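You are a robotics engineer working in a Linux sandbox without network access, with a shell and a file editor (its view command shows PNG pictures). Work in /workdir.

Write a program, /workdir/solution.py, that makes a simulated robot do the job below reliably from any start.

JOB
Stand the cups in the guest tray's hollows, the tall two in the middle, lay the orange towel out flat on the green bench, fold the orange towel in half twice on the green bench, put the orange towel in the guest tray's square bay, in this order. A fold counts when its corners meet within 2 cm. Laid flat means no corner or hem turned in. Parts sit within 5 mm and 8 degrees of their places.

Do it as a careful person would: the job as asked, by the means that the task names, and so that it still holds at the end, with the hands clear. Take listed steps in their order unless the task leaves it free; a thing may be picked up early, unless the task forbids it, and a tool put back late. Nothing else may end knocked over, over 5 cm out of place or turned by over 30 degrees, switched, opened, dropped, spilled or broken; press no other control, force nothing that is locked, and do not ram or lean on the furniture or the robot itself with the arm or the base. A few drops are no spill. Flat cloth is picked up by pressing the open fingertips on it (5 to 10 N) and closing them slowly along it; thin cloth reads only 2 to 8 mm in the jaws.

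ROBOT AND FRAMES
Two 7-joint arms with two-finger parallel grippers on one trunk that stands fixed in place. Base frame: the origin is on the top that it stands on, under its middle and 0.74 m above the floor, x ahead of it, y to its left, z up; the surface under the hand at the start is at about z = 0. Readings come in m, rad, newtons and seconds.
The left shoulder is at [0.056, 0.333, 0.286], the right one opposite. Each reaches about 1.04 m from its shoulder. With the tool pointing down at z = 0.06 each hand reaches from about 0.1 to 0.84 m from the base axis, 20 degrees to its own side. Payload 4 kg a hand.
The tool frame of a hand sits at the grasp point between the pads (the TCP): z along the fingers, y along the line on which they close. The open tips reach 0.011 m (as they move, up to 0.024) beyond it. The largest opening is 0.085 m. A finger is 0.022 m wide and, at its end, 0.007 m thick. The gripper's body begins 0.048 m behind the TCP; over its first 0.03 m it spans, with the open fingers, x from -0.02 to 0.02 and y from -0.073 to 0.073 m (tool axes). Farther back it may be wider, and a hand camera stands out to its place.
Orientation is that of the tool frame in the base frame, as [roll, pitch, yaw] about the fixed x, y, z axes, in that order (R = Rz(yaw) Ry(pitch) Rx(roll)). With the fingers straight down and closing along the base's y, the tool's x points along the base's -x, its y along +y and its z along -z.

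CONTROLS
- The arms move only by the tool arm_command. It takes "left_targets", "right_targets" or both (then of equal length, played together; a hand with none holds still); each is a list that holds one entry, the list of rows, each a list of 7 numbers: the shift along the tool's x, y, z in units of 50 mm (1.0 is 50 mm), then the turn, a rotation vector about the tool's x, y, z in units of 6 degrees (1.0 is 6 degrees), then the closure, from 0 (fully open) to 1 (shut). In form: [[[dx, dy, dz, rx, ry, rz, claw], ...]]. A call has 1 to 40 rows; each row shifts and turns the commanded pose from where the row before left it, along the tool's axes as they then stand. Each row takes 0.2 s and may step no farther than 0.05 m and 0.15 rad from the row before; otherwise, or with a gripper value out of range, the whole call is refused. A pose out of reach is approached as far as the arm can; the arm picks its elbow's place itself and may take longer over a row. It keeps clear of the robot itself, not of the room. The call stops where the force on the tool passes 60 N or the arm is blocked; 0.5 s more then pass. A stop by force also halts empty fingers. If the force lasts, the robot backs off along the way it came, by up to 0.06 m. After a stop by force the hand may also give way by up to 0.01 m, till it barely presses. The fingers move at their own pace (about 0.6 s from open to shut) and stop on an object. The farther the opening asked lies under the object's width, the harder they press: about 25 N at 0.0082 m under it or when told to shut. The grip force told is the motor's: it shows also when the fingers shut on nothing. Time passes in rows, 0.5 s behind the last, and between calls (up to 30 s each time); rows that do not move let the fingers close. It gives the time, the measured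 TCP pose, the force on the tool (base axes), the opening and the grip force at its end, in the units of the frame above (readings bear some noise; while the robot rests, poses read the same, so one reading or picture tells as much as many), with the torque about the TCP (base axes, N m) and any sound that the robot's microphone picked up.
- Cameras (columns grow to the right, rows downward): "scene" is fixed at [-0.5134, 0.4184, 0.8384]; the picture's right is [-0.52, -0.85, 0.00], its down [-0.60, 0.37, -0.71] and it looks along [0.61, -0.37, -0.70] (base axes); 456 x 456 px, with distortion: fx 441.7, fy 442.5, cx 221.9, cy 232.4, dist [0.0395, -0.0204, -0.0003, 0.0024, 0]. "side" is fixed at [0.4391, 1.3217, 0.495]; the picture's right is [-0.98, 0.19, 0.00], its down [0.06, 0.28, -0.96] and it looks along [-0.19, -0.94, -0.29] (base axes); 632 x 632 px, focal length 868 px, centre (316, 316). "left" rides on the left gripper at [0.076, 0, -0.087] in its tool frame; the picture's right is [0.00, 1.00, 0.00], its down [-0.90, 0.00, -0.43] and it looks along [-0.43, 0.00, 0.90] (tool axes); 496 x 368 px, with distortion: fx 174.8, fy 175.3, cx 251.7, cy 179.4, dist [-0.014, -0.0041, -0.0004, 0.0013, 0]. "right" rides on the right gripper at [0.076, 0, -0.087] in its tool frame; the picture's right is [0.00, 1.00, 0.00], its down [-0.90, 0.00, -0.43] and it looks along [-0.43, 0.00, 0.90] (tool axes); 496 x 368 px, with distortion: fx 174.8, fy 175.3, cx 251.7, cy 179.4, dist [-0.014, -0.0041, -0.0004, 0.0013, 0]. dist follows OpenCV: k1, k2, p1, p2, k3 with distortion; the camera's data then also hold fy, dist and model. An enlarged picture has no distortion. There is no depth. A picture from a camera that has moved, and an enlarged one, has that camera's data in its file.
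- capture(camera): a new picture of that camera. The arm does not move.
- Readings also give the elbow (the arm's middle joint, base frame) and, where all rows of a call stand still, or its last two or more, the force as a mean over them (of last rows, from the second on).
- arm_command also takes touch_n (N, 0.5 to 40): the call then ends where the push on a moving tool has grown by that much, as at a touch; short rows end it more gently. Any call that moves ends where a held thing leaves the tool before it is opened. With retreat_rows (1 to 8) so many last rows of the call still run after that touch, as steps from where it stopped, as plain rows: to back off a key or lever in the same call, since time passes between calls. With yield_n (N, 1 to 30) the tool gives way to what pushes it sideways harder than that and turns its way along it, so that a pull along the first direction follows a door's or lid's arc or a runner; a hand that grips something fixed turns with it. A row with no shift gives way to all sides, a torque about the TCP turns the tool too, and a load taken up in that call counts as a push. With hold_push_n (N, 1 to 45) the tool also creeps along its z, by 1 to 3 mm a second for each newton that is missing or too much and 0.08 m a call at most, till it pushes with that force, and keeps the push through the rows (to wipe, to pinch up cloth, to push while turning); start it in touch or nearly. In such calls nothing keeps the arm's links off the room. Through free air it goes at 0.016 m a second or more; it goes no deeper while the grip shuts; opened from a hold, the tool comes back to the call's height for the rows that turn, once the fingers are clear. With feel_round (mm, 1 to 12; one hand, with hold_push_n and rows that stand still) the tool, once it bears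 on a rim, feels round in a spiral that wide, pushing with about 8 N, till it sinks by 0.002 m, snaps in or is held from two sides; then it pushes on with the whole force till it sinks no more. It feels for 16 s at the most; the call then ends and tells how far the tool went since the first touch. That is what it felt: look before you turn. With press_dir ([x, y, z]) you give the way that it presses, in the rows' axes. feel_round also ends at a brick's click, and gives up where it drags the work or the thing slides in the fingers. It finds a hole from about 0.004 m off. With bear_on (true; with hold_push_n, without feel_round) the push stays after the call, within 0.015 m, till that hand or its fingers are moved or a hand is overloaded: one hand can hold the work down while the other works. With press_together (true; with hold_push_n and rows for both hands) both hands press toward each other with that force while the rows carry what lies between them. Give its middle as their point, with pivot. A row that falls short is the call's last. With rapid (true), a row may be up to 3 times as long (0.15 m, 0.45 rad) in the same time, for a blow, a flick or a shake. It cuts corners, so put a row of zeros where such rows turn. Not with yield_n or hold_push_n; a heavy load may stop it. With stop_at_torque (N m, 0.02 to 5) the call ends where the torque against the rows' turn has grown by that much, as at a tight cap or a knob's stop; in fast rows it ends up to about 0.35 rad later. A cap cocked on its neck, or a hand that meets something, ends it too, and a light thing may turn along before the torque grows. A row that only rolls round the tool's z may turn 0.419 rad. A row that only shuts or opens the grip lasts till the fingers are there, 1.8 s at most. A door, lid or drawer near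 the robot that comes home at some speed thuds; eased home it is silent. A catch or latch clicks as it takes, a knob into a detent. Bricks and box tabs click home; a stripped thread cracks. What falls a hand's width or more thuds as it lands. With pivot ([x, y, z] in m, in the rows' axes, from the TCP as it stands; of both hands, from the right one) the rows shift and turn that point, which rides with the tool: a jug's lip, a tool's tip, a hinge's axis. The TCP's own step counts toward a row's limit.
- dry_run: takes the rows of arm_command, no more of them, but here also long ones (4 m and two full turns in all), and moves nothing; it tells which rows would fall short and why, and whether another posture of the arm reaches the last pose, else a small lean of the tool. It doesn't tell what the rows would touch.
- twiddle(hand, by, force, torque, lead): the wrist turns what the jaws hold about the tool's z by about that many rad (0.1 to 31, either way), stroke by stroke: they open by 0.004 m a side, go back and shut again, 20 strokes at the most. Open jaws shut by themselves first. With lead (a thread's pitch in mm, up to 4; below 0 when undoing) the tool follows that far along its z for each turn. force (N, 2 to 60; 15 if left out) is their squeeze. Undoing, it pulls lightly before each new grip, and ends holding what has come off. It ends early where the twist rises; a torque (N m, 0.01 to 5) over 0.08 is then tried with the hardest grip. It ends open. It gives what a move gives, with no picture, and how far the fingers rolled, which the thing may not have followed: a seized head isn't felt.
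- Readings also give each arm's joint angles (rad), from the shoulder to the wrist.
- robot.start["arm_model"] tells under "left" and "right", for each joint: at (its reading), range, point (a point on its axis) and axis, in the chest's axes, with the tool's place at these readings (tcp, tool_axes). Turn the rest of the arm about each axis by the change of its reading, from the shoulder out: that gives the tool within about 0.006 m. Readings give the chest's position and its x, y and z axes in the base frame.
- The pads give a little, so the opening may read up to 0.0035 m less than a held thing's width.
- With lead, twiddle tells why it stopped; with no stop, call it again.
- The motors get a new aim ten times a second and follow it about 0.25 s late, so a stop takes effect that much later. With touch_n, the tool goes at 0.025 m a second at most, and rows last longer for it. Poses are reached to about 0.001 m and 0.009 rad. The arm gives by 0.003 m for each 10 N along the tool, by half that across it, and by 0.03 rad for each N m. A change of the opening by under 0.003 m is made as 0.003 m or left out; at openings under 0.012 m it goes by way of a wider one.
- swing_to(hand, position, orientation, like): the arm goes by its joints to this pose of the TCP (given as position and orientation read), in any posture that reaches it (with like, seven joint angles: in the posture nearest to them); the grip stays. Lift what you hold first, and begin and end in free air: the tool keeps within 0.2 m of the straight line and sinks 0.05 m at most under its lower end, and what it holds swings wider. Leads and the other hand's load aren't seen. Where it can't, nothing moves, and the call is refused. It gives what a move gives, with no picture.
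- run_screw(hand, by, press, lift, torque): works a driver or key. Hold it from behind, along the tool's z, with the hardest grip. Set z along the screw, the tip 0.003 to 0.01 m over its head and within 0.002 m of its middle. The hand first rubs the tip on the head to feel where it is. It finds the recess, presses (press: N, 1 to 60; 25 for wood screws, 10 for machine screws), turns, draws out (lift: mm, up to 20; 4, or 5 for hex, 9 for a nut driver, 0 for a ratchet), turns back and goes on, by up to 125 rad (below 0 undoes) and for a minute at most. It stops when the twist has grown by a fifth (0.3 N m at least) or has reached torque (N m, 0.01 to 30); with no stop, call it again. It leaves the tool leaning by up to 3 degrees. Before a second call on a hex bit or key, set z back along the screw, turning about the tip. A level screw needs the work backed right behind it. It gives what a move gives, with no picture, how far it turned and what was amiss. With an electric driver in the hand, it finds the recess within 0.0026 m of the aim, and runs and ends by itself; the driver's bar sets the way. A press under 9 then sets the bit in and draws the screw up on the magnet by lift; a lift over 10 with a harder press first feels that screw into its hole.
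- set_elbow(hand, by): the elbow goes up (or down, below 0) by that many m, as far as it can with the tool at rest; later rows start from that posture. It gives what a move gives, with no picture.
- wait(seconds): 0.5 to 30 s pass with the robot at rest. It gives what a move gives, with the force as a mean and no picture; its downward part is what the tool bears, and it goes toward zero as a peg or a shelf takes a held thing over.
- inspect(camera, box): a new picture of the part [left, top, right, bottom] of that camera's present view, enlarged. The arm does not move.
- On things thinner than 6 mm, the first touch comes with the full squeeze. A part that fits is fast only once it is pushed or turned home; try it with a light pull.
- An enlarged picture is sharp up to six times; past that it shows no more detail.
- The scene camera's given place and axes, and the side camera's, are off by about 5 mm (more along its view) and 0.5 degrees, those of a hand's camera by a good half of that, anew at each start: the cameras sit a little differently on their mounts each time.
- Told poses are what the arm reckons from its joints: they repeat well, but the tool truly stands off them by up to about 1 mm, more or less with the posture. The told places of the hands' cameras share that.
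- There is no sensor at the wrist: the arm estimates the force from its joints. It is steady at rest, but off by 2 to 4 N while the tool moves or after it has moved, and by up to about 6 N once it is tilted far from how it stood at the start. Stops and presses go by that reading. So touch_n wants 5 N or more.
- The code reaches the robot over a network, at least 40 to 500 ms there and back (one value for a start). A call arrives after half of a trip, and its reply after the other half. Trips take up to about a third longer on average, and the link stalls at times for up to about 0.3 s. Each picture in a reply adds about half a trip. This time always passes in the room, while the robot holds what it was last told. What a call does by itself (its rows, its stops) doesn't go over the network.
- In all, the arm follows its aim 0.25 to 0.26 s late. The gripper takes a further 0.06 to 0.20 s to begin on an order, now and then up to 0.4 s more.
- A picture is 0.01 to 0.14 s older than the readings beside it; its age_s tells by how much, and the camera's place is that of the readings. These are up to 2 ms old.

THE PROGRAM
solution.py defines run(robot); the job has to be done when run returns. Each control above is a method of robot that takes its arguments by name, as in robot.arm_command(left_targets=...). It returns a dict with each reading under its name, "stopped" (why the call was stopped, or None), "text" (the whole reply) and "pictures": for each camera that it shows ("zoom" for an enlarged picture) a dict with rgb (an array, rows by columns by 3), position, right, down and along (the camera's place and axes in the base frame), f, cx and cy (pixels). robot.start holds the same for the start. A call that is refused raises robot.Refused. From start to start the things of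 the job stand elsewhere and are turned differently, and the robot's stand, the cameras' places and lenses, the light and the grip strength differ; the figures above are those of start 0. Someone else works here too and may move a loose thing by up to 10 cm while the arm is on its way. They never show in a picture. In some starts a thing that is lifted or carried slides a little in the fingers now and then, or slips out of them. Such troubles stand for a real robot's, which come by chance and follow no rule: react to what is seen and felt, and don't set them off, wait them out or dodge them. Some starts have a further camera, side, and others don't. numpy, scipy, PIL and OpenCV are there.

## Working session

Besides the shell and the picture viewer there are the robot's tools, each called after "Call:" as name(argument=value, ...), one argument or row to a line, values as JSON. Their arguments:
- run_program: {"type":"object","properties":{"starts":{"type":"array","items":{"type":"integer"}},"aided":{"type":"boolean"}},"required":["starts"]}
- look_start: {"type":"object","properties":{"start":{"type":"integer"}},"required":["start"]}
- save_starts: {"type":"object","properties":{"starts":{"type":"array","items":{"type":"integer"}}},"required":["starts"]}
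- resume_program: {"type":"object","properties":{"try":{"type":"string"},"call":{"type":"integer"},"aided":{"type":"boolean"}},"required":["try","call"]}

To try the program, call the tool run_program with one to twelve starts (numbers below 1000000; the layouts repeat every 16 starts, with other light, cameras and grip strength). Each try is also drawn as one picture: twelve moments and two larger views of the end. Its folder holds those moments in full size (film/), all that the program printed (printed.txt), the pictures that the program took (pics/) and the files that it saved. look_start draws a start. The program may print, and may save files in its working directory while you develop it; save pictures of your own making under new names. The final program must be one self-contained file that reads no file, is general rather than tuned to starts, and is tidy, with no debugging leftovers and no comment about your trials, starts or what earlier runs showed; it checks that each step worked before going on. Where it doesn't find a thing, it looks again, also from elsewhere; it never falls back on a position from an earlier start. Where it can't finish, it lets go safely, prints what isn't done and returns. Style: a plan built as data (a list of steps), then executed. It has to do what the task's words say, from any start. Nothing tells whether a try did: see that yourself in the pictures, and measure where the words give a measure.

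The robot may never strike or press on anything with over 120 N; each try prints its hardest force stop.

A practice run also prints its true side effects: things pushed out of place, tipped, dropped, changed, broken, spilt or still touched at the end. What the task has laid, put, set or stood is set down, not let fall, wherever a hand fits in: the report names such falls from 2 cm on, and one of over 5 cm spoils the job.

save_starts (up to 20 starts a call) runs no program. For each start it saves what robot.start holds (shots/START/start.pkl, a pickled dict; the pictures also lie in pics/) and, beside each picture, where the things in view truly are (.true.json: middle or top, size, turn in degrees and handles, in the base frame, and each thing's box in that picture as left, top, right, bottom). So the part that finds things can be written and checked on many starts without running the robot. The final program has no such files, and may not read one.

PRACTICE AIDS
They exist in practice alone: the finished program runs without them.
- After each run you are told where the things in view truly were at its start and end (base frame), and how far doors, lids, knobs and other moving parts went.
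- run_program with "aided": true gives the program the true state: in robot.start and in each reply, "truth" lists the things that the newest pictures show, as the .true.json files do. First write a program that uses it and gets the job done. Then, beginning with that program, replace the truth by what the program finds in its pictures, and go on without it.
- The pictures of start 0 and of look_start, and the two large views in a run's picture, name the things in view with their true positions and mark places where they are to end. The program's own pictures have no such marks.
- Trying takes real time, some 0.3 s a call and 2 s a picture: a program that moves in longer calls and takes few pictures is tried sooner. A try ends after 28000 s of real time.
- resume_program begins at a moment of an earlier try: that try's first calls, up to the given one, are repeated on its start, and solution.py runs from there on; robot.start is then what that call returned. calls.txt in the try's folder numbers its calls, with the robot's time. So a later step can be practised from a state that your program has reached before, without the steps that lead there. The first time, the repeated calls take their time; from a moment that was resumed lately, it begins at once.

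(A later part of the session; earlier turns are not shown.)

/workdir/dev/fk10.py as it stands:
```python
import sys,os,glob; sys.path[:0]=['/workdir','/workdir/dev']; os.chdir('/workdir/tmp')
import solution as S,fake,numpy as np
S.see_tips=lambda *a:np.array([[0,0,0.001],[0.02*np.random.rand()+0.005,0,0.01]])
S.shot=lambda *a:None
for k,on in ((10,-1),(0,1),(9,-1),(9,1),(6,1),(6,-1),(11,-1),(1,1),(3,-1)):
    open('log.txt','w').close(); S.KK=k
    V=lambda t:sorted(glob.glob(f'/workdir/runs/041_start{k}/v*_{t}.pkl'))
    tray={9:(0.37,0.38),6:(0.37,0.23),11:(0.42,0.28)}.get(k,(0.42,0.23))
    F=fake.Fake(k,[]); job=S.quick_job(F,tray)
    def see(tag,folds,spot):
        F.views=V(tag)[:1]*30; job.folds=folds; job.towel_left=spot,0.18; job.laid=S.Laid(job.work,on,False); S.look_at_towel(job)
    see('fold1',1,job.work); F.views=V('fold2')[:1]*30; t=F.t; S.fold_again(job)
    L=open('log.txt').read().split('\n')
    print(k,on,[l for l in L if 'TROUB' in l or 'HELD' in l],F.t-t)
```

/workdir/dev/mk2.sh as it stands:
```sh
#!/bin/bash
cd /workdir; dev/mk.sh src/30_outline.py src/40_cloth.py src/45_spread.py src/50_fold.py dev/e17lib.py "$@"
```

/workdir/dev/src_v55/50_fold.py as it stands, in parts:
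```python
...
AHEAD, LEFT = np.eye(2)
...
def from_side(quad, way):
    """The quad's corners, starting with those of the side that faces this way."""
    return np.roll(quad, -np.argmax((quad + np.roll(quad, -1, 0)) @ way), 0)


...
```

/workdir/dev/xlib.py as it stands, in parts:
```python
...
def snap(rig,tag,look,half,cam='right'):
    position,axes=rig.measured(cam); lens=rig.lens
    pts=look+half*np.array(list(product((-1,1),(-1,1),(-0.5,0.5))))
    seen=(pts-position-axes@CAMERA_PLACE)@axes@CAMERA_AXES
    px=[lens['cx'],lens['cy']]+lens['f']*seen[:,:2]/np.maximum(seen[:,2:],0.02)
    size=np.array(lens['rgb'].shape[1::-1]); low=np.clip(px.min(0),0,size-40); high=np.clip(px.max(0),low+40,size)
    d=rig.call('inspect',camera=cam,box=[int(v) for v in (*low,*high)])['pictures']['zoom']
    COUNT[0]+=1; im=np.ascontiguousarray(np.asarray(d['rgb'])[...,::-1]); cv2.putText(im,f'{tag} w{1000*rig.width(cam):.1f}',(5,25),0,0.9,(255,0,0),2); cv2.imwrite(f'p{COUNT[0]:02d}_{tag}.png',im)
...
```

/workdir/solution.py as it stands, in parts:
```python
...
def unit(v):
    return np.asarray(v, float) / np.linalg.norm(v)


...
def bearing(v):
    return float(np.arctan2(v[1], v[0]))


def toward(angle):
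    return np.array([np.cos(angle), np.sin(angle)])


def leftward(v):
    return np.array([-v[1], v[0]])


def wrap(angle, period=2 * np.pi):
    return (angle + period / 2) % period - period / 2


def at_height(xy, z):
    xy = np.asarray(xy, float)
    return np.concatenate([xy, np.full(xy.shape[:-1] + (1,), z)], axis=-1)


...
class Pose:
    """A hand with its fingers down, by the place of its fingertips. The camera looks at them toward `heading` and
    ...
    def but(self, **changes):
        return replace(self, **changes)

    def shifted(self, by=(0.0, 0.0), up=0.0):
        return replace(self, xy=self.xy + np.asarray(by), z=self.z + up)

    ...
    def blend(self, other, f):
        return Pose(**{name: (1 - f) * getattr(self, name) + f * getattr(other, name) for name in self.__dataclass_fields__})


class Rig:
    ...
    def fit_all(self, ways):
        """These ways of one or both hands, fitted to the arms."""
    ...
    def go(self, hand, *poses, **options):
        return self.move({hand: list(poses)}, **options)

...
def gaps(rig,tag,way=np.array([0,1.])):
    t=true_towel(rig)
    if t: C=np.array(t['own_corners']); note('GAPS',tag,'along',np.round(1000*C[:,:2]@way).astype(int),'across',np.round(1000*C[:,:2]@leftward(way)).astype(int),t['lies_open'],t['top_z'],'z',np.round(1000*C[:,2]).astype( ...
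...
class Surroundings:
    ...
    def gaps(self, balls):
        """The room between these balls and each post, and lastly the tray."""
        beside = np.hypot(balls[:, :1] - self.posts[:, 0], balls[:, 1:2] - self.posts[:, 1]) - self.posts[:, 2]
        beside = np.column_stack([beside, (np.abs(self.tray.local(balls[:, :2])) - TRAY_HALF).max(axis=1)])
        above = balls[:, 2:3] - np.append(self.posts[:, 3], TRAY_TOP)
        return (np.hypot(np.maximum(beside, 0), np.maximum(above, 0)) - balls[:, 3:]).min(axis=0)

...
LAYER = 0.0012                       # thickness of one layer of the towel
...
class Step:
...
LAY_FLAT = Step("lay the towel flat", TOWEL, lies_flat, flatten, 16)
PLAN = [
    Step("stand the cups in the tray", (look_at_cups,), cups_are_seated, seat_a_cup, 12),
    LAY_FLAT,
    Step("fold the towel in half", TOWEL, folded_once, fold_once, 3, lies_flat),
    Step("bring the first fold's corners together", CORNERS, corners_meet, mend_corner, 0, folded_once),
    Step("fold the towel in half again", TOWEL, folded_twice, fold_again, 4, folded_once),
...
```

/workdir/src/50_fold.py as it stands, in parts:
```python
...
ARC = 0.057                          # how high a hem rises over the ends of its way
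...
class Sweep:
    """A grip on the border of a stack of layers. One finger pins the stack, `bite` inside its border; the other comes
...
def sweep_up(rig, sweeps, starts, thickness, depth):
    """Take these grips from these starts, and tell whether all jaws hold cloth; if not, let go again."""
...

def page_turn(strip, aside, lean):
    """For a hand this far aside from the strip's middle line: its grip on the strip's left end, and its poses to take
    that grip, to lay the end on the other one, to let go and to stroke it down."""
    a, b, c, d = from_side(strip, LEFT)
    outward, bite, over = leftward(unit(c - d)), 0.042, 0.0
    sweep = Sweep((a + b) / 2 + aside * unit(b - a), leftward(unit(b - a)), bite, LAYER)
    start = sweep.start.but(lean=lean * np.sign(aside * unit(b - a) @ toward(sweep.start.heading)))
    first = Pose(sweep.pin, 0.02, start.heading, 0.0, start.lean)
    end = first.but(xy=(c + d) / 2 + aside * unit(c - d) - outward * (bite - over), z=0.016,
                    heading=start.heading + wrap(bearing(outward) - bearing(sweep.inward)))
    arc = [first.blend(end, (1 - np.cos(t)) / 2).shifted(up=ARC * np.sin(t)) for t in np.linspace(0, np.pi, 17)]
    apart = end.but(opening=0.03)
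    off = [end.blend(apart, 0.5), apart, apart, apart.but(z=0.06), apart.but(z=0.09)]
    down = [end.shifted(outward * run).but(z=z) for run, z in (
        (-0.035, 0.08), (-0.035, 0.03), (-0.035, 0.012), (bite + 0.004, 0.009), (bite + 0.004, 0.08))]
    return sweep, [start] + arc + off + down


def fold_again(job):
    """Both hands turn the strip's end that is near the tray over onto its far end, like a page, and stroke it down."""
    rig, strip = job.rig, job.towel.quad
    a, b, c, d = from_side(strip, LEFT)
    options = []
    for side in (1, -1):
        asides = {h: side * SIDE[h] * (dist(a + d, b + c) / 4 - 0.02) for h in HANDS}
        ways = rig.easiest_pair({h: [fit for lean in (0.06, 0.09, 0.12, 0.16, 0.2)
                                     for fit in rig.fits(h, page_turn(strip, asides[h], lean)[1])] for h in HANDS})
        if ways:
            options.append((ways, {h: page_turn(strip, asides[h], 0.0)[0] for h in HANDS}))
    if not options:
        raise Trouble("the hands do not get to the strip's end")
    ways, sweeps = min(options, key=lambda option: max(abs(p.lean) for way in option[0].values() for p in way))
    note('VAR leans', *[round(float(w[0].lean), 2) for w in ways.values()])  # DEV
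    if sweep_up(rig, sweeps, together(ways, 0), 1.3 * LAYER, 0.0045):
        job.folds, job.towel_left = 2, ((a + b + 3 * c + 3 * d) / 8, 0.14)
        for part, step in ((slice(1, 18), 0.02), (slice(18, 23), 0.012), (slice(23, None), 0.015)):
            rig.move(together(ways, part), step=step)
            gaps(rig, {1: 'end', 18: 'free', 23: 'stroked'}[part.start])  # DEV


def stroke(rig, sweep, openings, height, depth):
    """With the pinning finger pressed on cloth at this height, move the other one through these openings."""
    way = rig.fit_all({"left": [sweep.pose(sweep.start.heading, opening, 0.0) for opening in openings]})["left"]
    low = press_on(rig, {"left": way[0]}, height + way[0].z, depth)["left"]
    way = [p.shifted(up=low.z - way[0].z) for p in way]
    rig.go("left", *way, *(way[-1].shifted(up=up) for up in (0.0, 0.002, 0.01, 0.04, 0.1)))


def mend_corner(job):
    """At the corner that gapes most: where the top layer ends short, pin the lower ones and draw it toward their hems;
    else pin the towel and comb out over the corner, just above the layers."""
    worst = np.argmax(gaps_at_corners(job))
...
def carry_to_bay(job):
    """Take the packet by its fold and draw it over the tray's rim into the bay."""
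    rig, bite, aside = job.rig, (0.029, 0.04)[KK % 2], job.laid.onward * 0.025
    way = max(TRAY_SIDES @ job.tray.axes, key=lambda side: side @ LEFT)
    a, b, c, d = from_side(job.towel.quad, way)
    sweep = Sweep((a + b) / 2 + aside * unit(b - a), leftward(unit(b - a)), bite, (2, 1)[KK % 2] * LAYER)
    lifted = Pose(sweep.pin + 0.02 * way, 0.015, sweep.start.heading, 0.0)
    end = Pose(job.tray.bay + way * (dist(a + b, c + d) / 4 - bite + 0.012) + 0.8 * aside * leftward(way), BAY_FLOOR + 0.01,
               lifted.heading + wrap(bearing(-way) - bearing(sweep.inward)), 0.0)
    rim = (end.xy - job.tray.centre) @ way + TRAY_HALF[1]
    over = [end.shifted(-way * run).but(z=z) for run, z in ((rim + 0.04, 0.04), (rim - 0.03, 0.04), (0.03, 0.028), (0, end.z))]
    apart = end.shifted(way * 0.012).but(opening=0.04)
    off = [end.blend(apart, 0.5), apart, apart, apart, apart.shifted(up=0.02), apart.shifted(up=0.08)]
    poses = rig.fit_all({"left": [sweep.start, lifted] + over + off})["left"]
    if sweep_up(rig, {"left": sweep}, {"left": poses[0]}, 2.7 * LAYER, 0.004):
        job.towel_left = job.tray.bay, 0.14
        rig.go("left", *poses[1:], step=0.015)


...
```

```bash
cd /workdir; cat src/45_spread.py src/30_outline.py; python3 dev/vm.py 6 260 '068_start28/v*_s.png+' 2>&1 | tail -3; cat dev/vm.py
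```

```text
# ---------------------------------------------------------------- laying the towel flat

PINCH = 0.035                        # opening of the jaws for a pinch of one layer
HANG = 0.305                         # height from which the towel hangs free by an edge
HANG_BY_CORNER = 0.41
LAYING = ((0.0, 0.275), (0.02, 0.254), (0.085, 0.236), (0.135, 0.19), (0.28, 0.043), (0.29, 0.03))  # run, height
LANDING = ((0.0, 0.0, 0.02), (-0.004, 0.012, 0.002), (0.04, 0.0, 0.002))  # onward, inward, height


def spots_near(outline, index, heading):
    """Grips near a tip of the outline that have cloth under and between both fingers, with their costs."""
    pad = np.array(list(product((-0.009, -0.003, 0.003, 0.009), (PINCH / 2 + 0.002, PINCH / 2 + 0.008))))
    between = np.array(list(product((-0.009, 0, 0.009), np.linspace(-PINCH / 2, PINCH / 2, 7))))
    offsets = 0.003 * np.array(list(product(range(-18, 19), repeat=2)))
    places = outline.line[index] + offsets[np.argsort(np.linalg.norm(offsets, axis=1))]
    spots = []
    for turn in np.radians(range(-75, 76, 15)):
        axes = np.array([toward(heading + turn), leftward(toward(heading + turn))])
        covered = [outline.cover(places[:, None] + part @ axes) for part in (between, pad, -pad)]
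        good = places[(covered[0] > 0.95) & (covered[1] > 0.7) & (covered[2] > 0.7)]
        spots += [(dist(place, outline.line[index]) + 0.006 * abs(turn), Pose(place, 0.0, heading + turn, PINCH))
                  for place in good[:41:40]]
    return sorted(spots, key=lambda spot: spot[0])


@dataclass
class Edge:
    """An edge of the towel to lift it by: the outline's points at its ends, by hand."""
    outline: Outline
    ends: dict
    inward: np.ndarray
    clean: bool

    @property
    def middle(self):
        return self.outline.line[list(self.ends.values())].mean(axis=0)

    @property
    def along(self):
        return unit(self.outline.line[self.ends["left"]] - self.outline.line[self.ends["right"]])

    @property
    def heading(self):
        return bearing(self.along) - np.pi / 2

    @property
    def onward(self):
        """Whether the edge gets laid away from the robot (1) or toward it (-1), so that the same face stays up."""
        return -np.sign(self.inward @ toward(self.heading))

    def spots(self, hand):
        if not self.clean:
            return spots_near(self.outline, self.ends[hand], self.heading)
        end, along = self.outline.line[self.ends[hand]], -SIDE[hand] * self.along
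        return [(deeper, Pose(end + (0.025 + deeper) * along + (0.012 + deeper / 2) * self.inward, 0.0, self.heading, PINCH))
                for deeper in (0.0, 0.009, 0.018)]

    def way(self, hand, grip, centre):
        """The poses of one hand: pinch, turn the edge square to the robot, hang, lay down."""
        half = dist(*self.outline.line[list(self.ends.values())]) / 2 - 0.04
        start = centre - [0.2 if self.onward > 0 else -0.165, 0]
        across = leftward(toward(grip.heading))
        shut = grip.shifted(-SIDE[hand] * np.sign(across @ self.along) * across * self.clean * PINCH / 2).but(opening=0.0)
        turning = [Pose((1 - f) * self.middle + f * start + SIDE[hand] * half * leftward(toward((1 - f) * self.heading)),
                        0.11 + f * (HANG - 0.11), grip.heading - f * self.heading, 0.0, (1 - f) * grip.lean)
                   for f in np.linspace(0, 1, 4)]
        return [grip, shut] + turning + [turning[-1].shifted([self.onward * run, 0]).but(z=z) for run, z in LAYING]


@dataclass
class Laid:
    """What the hands know of the edge that they laid down last."""
    middle: np.ndarray
    onward: float
    trusted: bool                    # it was a single hem, and laying it once more is worth a try

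    def is_same(self, edge):
        return dist(edge.middle, self.middle) < 0.06


def likely_edges(outline, laid):
    """The outline's edges, those first that most likely are one hem from corner to corner."""
    edges = []
    for cost, first, last in rank_edges(outline):
        a, b = outline.line[first], outline.line[last]
        ends = dict(zip(("right", "left"), sorted((first, last), key=lambda i: bearing(outline.line[i] + [0.1, 0]))))
        edge = Edge(outline, ends, leftward(unit(b - a)), cost < 0.012 and dist(a, b) > 0.25)
        if laid and laid.is_same(edge):
            cost += -0.01 if laid.trusted else 0.04
        edges.append((cost + 0.003 * edge.clean * abs(edge.heading), edge))
    return [edge for _, edge in sorted(edges, key=lambda pair: pair[0])]


def held_apart(ways, span):
    """These ways, with the hands so far apart from the lift on."""
    middles = [(p.xy + q.xy) / 2 for p, q in zip(*ways.values())]
    return {h: way[:2] + [p.but(xy=m + span / 2 * unit(p.xy - m)) for p, m in zip(way[2:], middles[2:])] for h, way in ways.items()}


def plan_spread(rig, edge, centre, allowed):
    """The cheapest pair of ways for this edge that keeps the arms apart, or None."""
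    choices = {h: [] for h in HANDS}
    for h in HANDS:
        spots = [spot for spot in edge.spots(h) if allowed(spot[1])][:10]
        for (cost, grip), lean in product(spots, (0, 0.12, -0.12, 0.24, -0.24)):
            choices[h] += [(cost + 0.04 * effort, way) for effort, way in rig.fits(h, edge.way(h, grip.but(lean=lean), centre))]
    slack = 0.006 if edge.clean else -0.008
    return rig.easiest_pair(choices, lambda ways: held_apart(ways, dist(ways["left"][1].xy, ways["right"][1].xy) + slack))


def spread(job, edge, ways):
    """Lift the towel by both ends of an edge, draw that edge taut and lay the towel down, dragging it out."""
    rig, grips = job.rig, together(ways, 0)
    holding = pinch(rig, grips, inner_fingers(grips) if edge.clean else None)
    if len(holding) < 2:
        job.missed += [grips[h].xy for h in HANDS if h not in holding]
        return smooth_out(rig, {h: 0.04 for h in HANDS}, inner_fingers(grips))
    hem = edge.clean and max(rig.width(h) for h in HANDS) < 2.3 * LAYER
    job.towel_left = job.work, 0.2
    again = job.laid is not None and job.laid.is_same(edge)
    job.missed, job.laid = [], Laid((ways["left"][-1].xy + ways["right"][-1].xy) / 2, edge.onward, hem and not again)
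    rig.move({h: way[2:6] for h, way in ways.items()}, step=0.035)
    show(rig, 'hang')  # DEV
    taut = (rig.force("right") - rig.force("left"))[1] / 2 > 2.5
    if not (edge.clean or taut) and all(rig.width(h) > LAYER for h in HANDS):
        rig.move({h: way[5:6] for h, way in held_apart(ways, 0.29).items()}, step=0.003, touch_n=6)
        ways = held_apart(ways, dist(rig.pose["left"].xy, rig.pose["right"].xy) - 0.002)
        note('SPAN', dist(rig.pose["left"].xy, rig.pose["right"].xy))  # DEV
    holding = [h for h in HANDS if holds(rig, h)]
    if len(holding) == 2:
        rig.move({h: rig.eased(h, way[6:]) for h, way in ways.items()}, step=0.025)
        rig.move({h: rig.eased(h, [way[-1].shifted([edge.onward * onward, -SIDE[h] * inward]).but(z=z) for onward, inward, z in LANDING])
                  for h, way in ways.items()}, step=0.008)
        smooth_out(rig, {h: PINCH for h in HANDS}, inner_fingers(rig.pose))
    elif holding:
        job.laid, hand = None, holding[0]
        rig.park(OTHER[hand])
        rig.go(hand, *rig.eased(hand, held_apart(ways, 0.12)[hand][6:]), step=0.025)
        smooth_out(rig, {hand: PINCH})


def hang_out(job, tips):
    """Lift the towel by its top layer at one of these tips, so that it falls open, and lay it down at length."""
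    rig, towel = job.rig, job.towel
    for index, hand in product(tips, ("right", "left")):
        outward = -towel.inward(index)
        spots = [spot for _, spot in spots_near(towel, index, bearing(outward) + np.pi / 2) if job.allows(spot)]
        if not spots:
            continue
        grip = spots[0].but(opening=PINCH - 0.004)
        shut = grip.but(opening=0.0)
        hanging = shut.but(xy=job.work - 0.2 * AHEAD, z=HANG_BY_CORNER, heading=grip.heading - wrap(bearing(outward)))
        laying = ((0.02, 0.36), (0.08, 0.32), (0.35, 0.016), (0.37, 0.006))
        way = rig.fit(hand, [grip, shut.but(z=0.2), shut.blend(hanging, 0.5).but(xy=job.work, z=0.36), hanging]
                      + [hanging.shifted(run * AHEAD).but(z=z) for run, z in laying])
        if way:
            break
    else:
        raise Trouble("no hand gets to a corner of the towel")
    height = job.tray.floor(grip.xy) + STACKS[job.folds]
    if not pinch(rig, {hand: way[0]}, height=height):
        job.missed.append(grip.xy)
        return smooth_out(rig, {hand: PINCH}, height=height)
    job.missed, job.laid, job.towel_left = [], None, (job.work, 0.22)
    job.folds, job.most_seen = 0, 0.0
    rig.go(hand, *way[1:], step=0.03)
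    smooth_out(rig, {hand: PINCH})


def lies_flat(job):
    """Whether the towel shows its full square. The more it has been handled, the more waviness is let pass."""
    towel, slack = job.towel, min(max(job.passes - 4, 0) / 5, 1.0)
    return (not job.folds and towel.area > 0.072 - 0.0015 * slack and towel.bluntness.max() < 0.02 + 0.003 * slack
            and towel.sides.min() > 0.256 - 0.004 * slack)


def flatten(job):
    """One go at the towel: spread it by an edge or, where it is folded or that gets no further, hang it out by a corner."""
    towel = job.towel
    if job.folds or job.tray.covers(towel.line, 0.0).any():
        job.passes = 0
        corner = open_corners(job)[0][0] if job.folds else job.work - LEFT
        note('HANGOUT')  # DEV
        return hang_out(job, sorted(towel.tips(), key=lambda index: dist(towel.line[index], corner)))
    job.passes += 1
    job.idle = 0 if towel.area > min(job.most_seen + 0.003, 0.07) else job.idle + 1
    job.most_seen = max(job.most_seen, towel.area)
    for edge in likely_edges(towel, job.laid) if job.idle < 3 or job.missed else []:
        ways = plan_spread(job.rig, edge, job.work, job.allows)
        if ways:
            seen_plan(job, edge, ways)  # DEV
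            return spread(job, edge, ways)
    note('HANGOUT')  # DEV
    hang_out(job, sorted(towel.tips(), key=towel.angles(14).item))

# ---------------------------------------------------------------- seeing the towel

TOWEL_SIDE = 0.275


class Outline:
    """The towel's outline on a top view, counter-clockwise in steps of 2 mm."""

    def __init__(self, view, mask):
        self.view, self.mask = view, mask
        self.area = mask.sum() * view.cell ** 2
        self.centre = view.grid[mask].mean(axis=0)
        self.whole = not (ndimage.binary_dilation(mask, iterations=3) & ~ndimage.binary_erosion(view.seen)).any()
        contours, _ = cv2.findContours(mask.astype(np.uint8), cv2.RETR_EXTERNAL, cv2.CHAIN_APPROX_NONE)
        line = view.place(max(contours, key=len)[:, 0, ::-1])
        if cv2.contourArea(line.astype(np.float32), True) < 0:
            line = line[::-1]
        line = ndimage.gaussian_filter1d(line, 1.0, axis=0, mode="wrap")
        line = np.vstack([line, line[:1]])
        run = np.concatenate([[0], np.cumsum(np.linalg.norm(np.diff(line, axis=0), axis=1))])
        self.line = np.stack([np.interp(np.arange(0, run[-1], 0.002), run, line[:, k]) for k in (0, 1)], axis=1)

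    def angles(self, steps):
        """The inner angle at each point of the outline, between the points so many steps before and after."""
        ahead, behind = np.roll(self.line, -steps, 0) - self.line, np.roll(self.line, steps, 0) - self.line
        return (np.arctan2(behind[:, 1], behind[:, 0]) - np.arctan2(ahead[:, 1], ahead[:, 0])) % (2 * np.pi)

    def tips(self):
        """Indices of the points where the outline comes to a tip."""
        angle = (self.angles(7) + self.angles(14)) / 2
        sharpest = ndimage.minimum_filter1d(angle, 21, mode="wrap")
        return np.flatnonzero((angle == sharpest) & (angle < np.radians(140)))

    def inward(self, index):
        near = self.line[np.arange(index - 16, index + 17) % len(self.line)]
        return unit(near.mean(axis=0) - self.line[index])

    def stretch(self, first, last):
        return self.line[np.arange(first, first + (last - first) % len(self.line) + 1) % len(self.line)]

    @cached_property
    def quad(self):
        return fit_quad(self.line)

    @cached_property
    def corners(self):
        """The points of the outline that are nearest to the quad's corners."""
        return self.line[np.linalg.norm(self.line[:, None] - self.quad, axis=-1).argmin(axis=0)]

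    @property
    def sides(self):
        return np.linalg.norm(np.roll(self.corners, -1, 0) - self.corners, axis=1)

    @property
    def lacks(self):
        """For each corner of the quad, how far short of it the cloth ends."""
        return np.linalg.norm(self.corners - self.quad, axis=1)

    @property
    def bluntness(self):
        """The same, with more added where the cloth does not come to a square tip, as where a corner is turned in."""
        near = np.linalg.norm(self.line - self.corners[:, None], axis=-1) < 0.012
        return self.lacks + 0.03 * (np.where(near, self.angles(8), np.pi).min(axis=1) - np.radians(100))

    def cover(self, points):
        """The share of each row of points that lies on cloth."""
        return self.view.value(self.mask, points).mean(axis=-1)


def find_towel(view, tray):
    """The outline of the largest orange patch on the bench or the tray, or None. The wood is near that colour, so over
    the tray only a full orange counts."""
    strong = opened((view.red > 0.45) & (view.yellow > 0.1) & view.seen, max(1, round(0.004 / view.cell)))
    weak = (view.red > 0.24) & (view.yellow > -0.05) & view.seen
    wood = tray.covers(view.grid, 0.012)
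    weak &= ~wood | (ndimage.binary_dilation(strong, disc(max(1, round(0.003 / view.cell)))) & (view.red > 0.42))
    ground = wood | (np.abs(view.red - view.yellow) < 0.12) & (np.abs(view.red) < 0.12)
    labels, count = ndimage.label(opened(weak, 1))
    seeds = np.bincount(labels[strong], minlength=count + 1)[1:] * view.cell ** 2
    for label in 1 + np.argsort(-seeds)[:np.sum(seeds > 0.003)]:
        mask = ndimage.binary_fill_holes(labels == label)
        round_it = (cv2.dilate(np.uint8(mask), disc(round(0.015 / view.cell))) > 0) & ~mask & view.seen
        if ground[round_it].mean() > 0.4:
            return Outline(view, mask)
    return None


TOWEL_VANTAGES = ((0.42, -0.12), (0.4, 0.15), (0.35, -0.35), (0.25, -0.05), (0.45, 0.4))


def towel_from(job, spot, half, z):
    """The towel's outline in an enlarged picture round this spot, or None."""
    job.rig.look_from(np.array([min(spot[0] + 0.02, 0.5), max(spot[1], -0.15)]), 0.33, 0.7)
    picture = job.rig.close_up(square(spot, half, 0.0))
    towel = find_towel(TopView(picture, spot, half + 0.03, z), job.tray)
    if towel and towel.area < 0.035 and not job.folds:
        return find_towel(TopView(picture, spot, half + 0.03, 0.012), job.tray)
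    return towel


def look_at_towel(job):
    """Take the towel's whole outline: where it was left, or else wherever it is found."""
    z = 0.002 + 0.002 * job.folds
    for spot, half in [job.towel_left] * bool(job.towel_left) + [(np.array(spot), 0.32) for spot in TOWEL_VANTAGES]:
        towel = towel_from(job, spot, half, z)
        for _ in range(2):
            if towel and (half > 0.25 or not towel.whole):
                half = 0.2
                towel = towel_from(job, towel.centre, half, z)
        if towel and towel.whole:
            job.towel, job.towel_left = towel, (towel.centre, 0.2)
            seen_towel(job)  # DEV
            return
    raise Trouble("the towel is nowhere to be seen")


def rank_edges(outline):
    """Pairs of tips, likeliest first, that may be the two ends of one hem."""
    tips, angle = outline.tips(), outline.angles(14)
    ranked = []
    for first, last in permutations(tips, 2):
        a, b = outline.line[first], outline.line[last]
        between, span = outline.stretch(first, last), dist(a, b)
        if span < 0.15 or 0.002 * len(between) > 1.6 * span:
            continue
        inward = (between - a) @ leftward(unit(b - a))
        crooked = 0.5 * np.abs(inward).mean() + 2.5 * np.maximum(inward, 0).mean()
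        blunt = sum(max(0.0, angle[i] - np.radians(95)) for i in (first, last))
        misfit = max(0.4 * (TOWEL_SIDE - span), 2 * (span - TOWEL_SIDE - 0.008), 0)
        ranked.append((crooked + 0.03 * blunt + misfit, first, last))
    return sorted(ranked)


def fit_quad(line):
    """The four corners, counter-clockwise, where straight lines along an outline's four sides meet."""
    corners = cv2.boxPoints(cv2.minAreaRect((1000 * line).astype(np.float32))).astype(float) / 1000
    if cv2.contourArea(corners.astype(np.float32), True) < 0:
        corners = corners[::-1]
    for band in (0.03, 0.012, 0.006):
        sides = []
        for a, b in zip(corners, np.roll(corners, -1, 0)):
            along = (line - a) @ unit(b - a) / dist(a, b)
            near = line[(along > 0.12) & (along < 0.88) & (np.abs((line - a) @ leftward(unit(b - a))) < band)]
            if len(near) < 10:
                near = np.array([a, b])
            dx, dy, x, y = cv2.fitLine((1000 * near).astype(np.float32), cv2.DIST_L1, 0, 0.01, 0.001).ravel()
            sides.append([-dy, dx, (dx * y - dy * x) / 1000])
        sides = np.array(sides, float)
        corners = np.array([np.linalg.lstsq(sides[[k - 1, k], :2], sides[[k - 1, k], 2], rcond=None)[0] for k in range(4)])
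    return corners
    ims+=[ims[0]*0]*(-len(ims)%n); cv2.imwrite('/workdir/tmp/m.png',np.vstack([np.hstack(ims[i:i+n]) for i in range(0,len(ims),n)]))
          ~~~^^^
IndexError: list index out of range
"""vm.py n w files...: montage of raw pictures from v*.pkl / c*.pkl:k"""
import sys,pickle,glob,numpy as np,cv2
n,w=int(sys.argv[1]),int(sys.argv[2]); ims=[]
for a in sys.argv[3:]:
    g,_,k=a.partition(':')
    for f in sorted(glob.glob('/workdir/runs/'+g)):
        if f.endswith('png'): L=[cv2.imread(f)]
        else:
            d=pickle.load(open(f,'rb')); L=[np.asarray(v['rgb'])[...,::-1] for v in ([d['views'][int(i)] for i in k if int(i)<len(d['views'])] if 'views' in d else [d])]
        for im in L:
            s=w/max(im.shape[:2]); im=cv2.resize(np.ascontiguousarray(im),None,fx=s,fy=s,interpolation=cv2.INTER_AREA); c=np.zeros((w,w,3),np.uint8); c[:im.shape[0],:im.shape[1]]=im[:w,:w]
            cv2.putText(c,f.split('start')[-1][:-4],(3,14),0,0.5,(255,0,0),1); ims.append(c)
ims+=[ims[0]*0]*(-len(ims)%n); cv2.imwrite('/workdir/tmp/m.png',np.vstack([np.hstack(ims[i:i+n]) for i in range(0,len(ims),n)]))
```

```bash
cd /workdir; python3 dev/vm.py 6 260 '068_start28/v*_s.pkl' 2>&1 | tail -3; for d in runs/068_start28 runs/068_start94; do ls -l --time-style=full-iso $d | awk '{print $7}' | sort | sed -n '2p;$p'; done; nproc; uptime; for d in runs/068*; do echo ${d##*start} $(stat -c %y $d/film.png | cut -c12-19) $(stat -c %y $d/log.txt | cut -c12-19); done
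```

```text
00:00:00.000000000
11:46:04.801577870
00:00:00.000000000
11:17:49.857515921
2
 11:48:14 up 16:39,  0 users,  load average: 0.03, 0.03, 0.01
28 00:00:00 11:45:20
29 00:00:00 11:21:07
30 00:00:00 11:20:44
31 00:00:00 11:24:59
32 00:00:00 11:27:20
92 00:00:00 11:33:29
93 00:00:00 11:19:08
94 00:00:00 11:17:21
95 00:00:00 11:26:17
97 00:00:00 11:20:46
98 00:00:00 11:19:11
99 00:00:00 11:24:24
```

View /workdir/tmp/m.png

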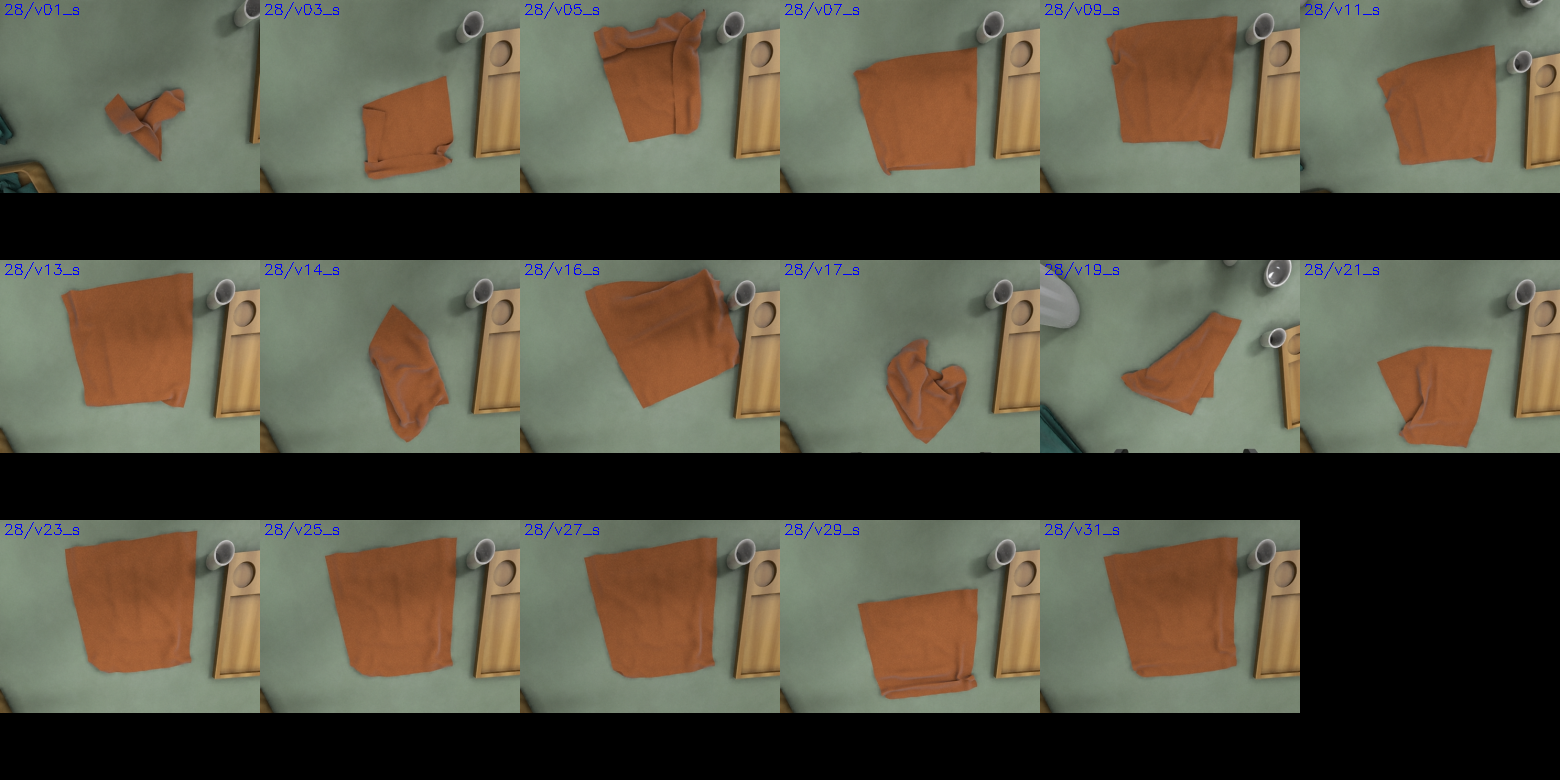

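```bash
cd /workdir; cp -r src dev/src_v68; python3 - <<'E'
p='src/50_fold.py'; s=open(p).read()
i=s.index('def page_turn'); j=s.index('def stroke(')
s=s[:i]+'''def fold_again(job):
    """The right hand turns the strip's end that is near the tray over onto its far end, like a page, and strokes it down."""
    rig, hand, bite = job.rig, "right", 0.042
    tilt, over = ((0.0, 0.005), (0.7, 0.002))[KK % 2]
    a, b, c, d = from_side(job.towel.quad, LEFT)
    outward, aside = leftward(unit(c - d)), job.laid.onward * 0.016
    sweep = Sweep((a + b) / 2 + aside * unit(b - a), leftward(unit(b - a)), bite, LAYER)
    start = Pose(sweep.pin, 0.02, sweep.start.heading, 0.0)
    end = Pose((c + d) / 2 + 1.15 * aside * unit(c - d) - outward * (bite - over), 0.016 - 0.003 * tilt,
               start.heading + wrap(bearing(outward) - bearing(sweep.inward)), 0.0)
    roll = -tilt * (leftward(toward(end.heading)) @ outward)
    arc = [start.blend(end, (1 - np.cos(t)) / 2).shifted(up=ARC * np.sin(t)).but(roll=roll * min(t / 1.9, 1))
           for t in np.linspace(0, np.pi, 17)]
    if tilt:
        apart = arc[-1].shifted(-0.01 * np.cos(tilt) * outward, 0.01 * np.sin(tilt)).but(opening=0.02)
        away = apart.shifted(0.052 * outward, 0.029)
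        off = [arc[-1].blend(apart, 0.5), apart, apart, away, away.shifted(up=0.03)]
    else:
        apart = end.but(opening=0.03)
        off = [end.blend(apart, 0.5), apart, apart, apart.but(z=0.06), apart.but(z=0.09)]
    down = [end.shifted(outward * run + (0.026 * job.laid.onward - 1.15 * aside) * unit(c - d)).but(z=z) for run, z in (
        (-0.035, 0.08), (-0.035, 0.03), (-0.035, 0.012), (bite + 0.004, 0.009), (bite + 0.004, 0.08))]
    way = rig.fit_all({hand: [sweep.start] + arc + off + down})[hand]
    if sweep_up(rig, {hand: sweep}, {hand: way[0]}, 1.3 * LAYER, 0.0045):
        job.folds, job.towel_left = 2, ((a + b + 3 * c + 3 * d) / 8, 0.14)
        rig.go(hand, *way[1:1 + len(arc)], step=0.02)
        gaps(rig, 'end')  # DEV
        rig.go(hand, *way[1 + len(arc):-len(down)], step=0.012)
        rig.go(hand, way[-len(down)].but(z=0.1)); snap(rig, 'free', at_height(job.towel_left[0], 0.01), 0.1); gaps(rig, 'free')  # DEV
        rig.go(hand, *way[-len(down):], step=0.015)


'''+s[j:]
s=s.replace("(0.029, 0.04)[KK % 2]","(0.029, 0.04)[KK // 2 % 2]").replace("(2, 1)[KK % 2]","(2, 1)[KK // 2 % 2]")
open(p,'w').write(s)
E
cat > dev/short.py <<'E'

PLAN[0]=Step("tray",(look_at_bay,),lambda job:True,None,0); PLAN.pop(); PLAN.pop()
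PLAN[1]=LAY_FLAT=replace(LAY_FLAT,tries=5)
PLAN[:]=[replace(s,tries=0) if s.done is corners_meet else s for s in PLAN]
PLAN.pop(3)
E
dev/mk3.sh dev/xlib.py; python3 dev/fk10.py; python3 dev/fk9.py | cut -c1-100; dev/mk3.sh dev/xlib.py dev/short.py; python3 -c "
import solution as S
for s in S.PLAN: print(s.name,s.tries)"
```

```text
10 -1 ['HELD [0.004]'] 25.600000000000005
0 1 ['HELD [0.004]'] 25.6
9 -1 ['HELD [0.004]'] 28.200000000000014
9 1 ['HELD [0.004]'] 28.200000000000014
6 1 ['HELD [0.004]'] 25.600000000000005
6 -1 ['HELD [0.004]'] 25.600000000000005
11 -1 ['HELD [0.004]'] 28.600000000000005
1 1 ['HELD [0.004]'] 27.999999999999996
3 -1 ['HELD [0.004]'] 27.80000000000001
10 -1 ['4', '4', '4', '4'] [] [] 201.90000000000012
0 1 ['4', '2', '4', '4'] [] [] 218.9000000000001
9 -1 ['4', '4', '4', '4'] [] [] 213.6000000000001
9 1 ['4', '4', '4', '4'] [] [] 223.8000000000001
6 1 ['4', '2', '4', '4'] [] [] 214.6000000000001
6 -1 ['4', '4', '4', '4'] [] [] 207.60000000000014
11 -1 ['4', '4', '4', '4'] [] [] 209.3000000000002
1 1 ['4', '2', '4', '4'] [] [] 217.30000000000013
3 -1 ['4', '4', '4', '4'] [] [] 219.20000000000016
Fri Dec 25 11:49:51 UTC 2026
tray 0
lay the towel flat 5
fold the towel in half 3
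fold the towel in half again 4
bring the second fold's corners together 0
put the towel in the tray's bay 4
bring its corners together in the bay 0
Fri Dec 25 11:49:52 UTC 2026
```

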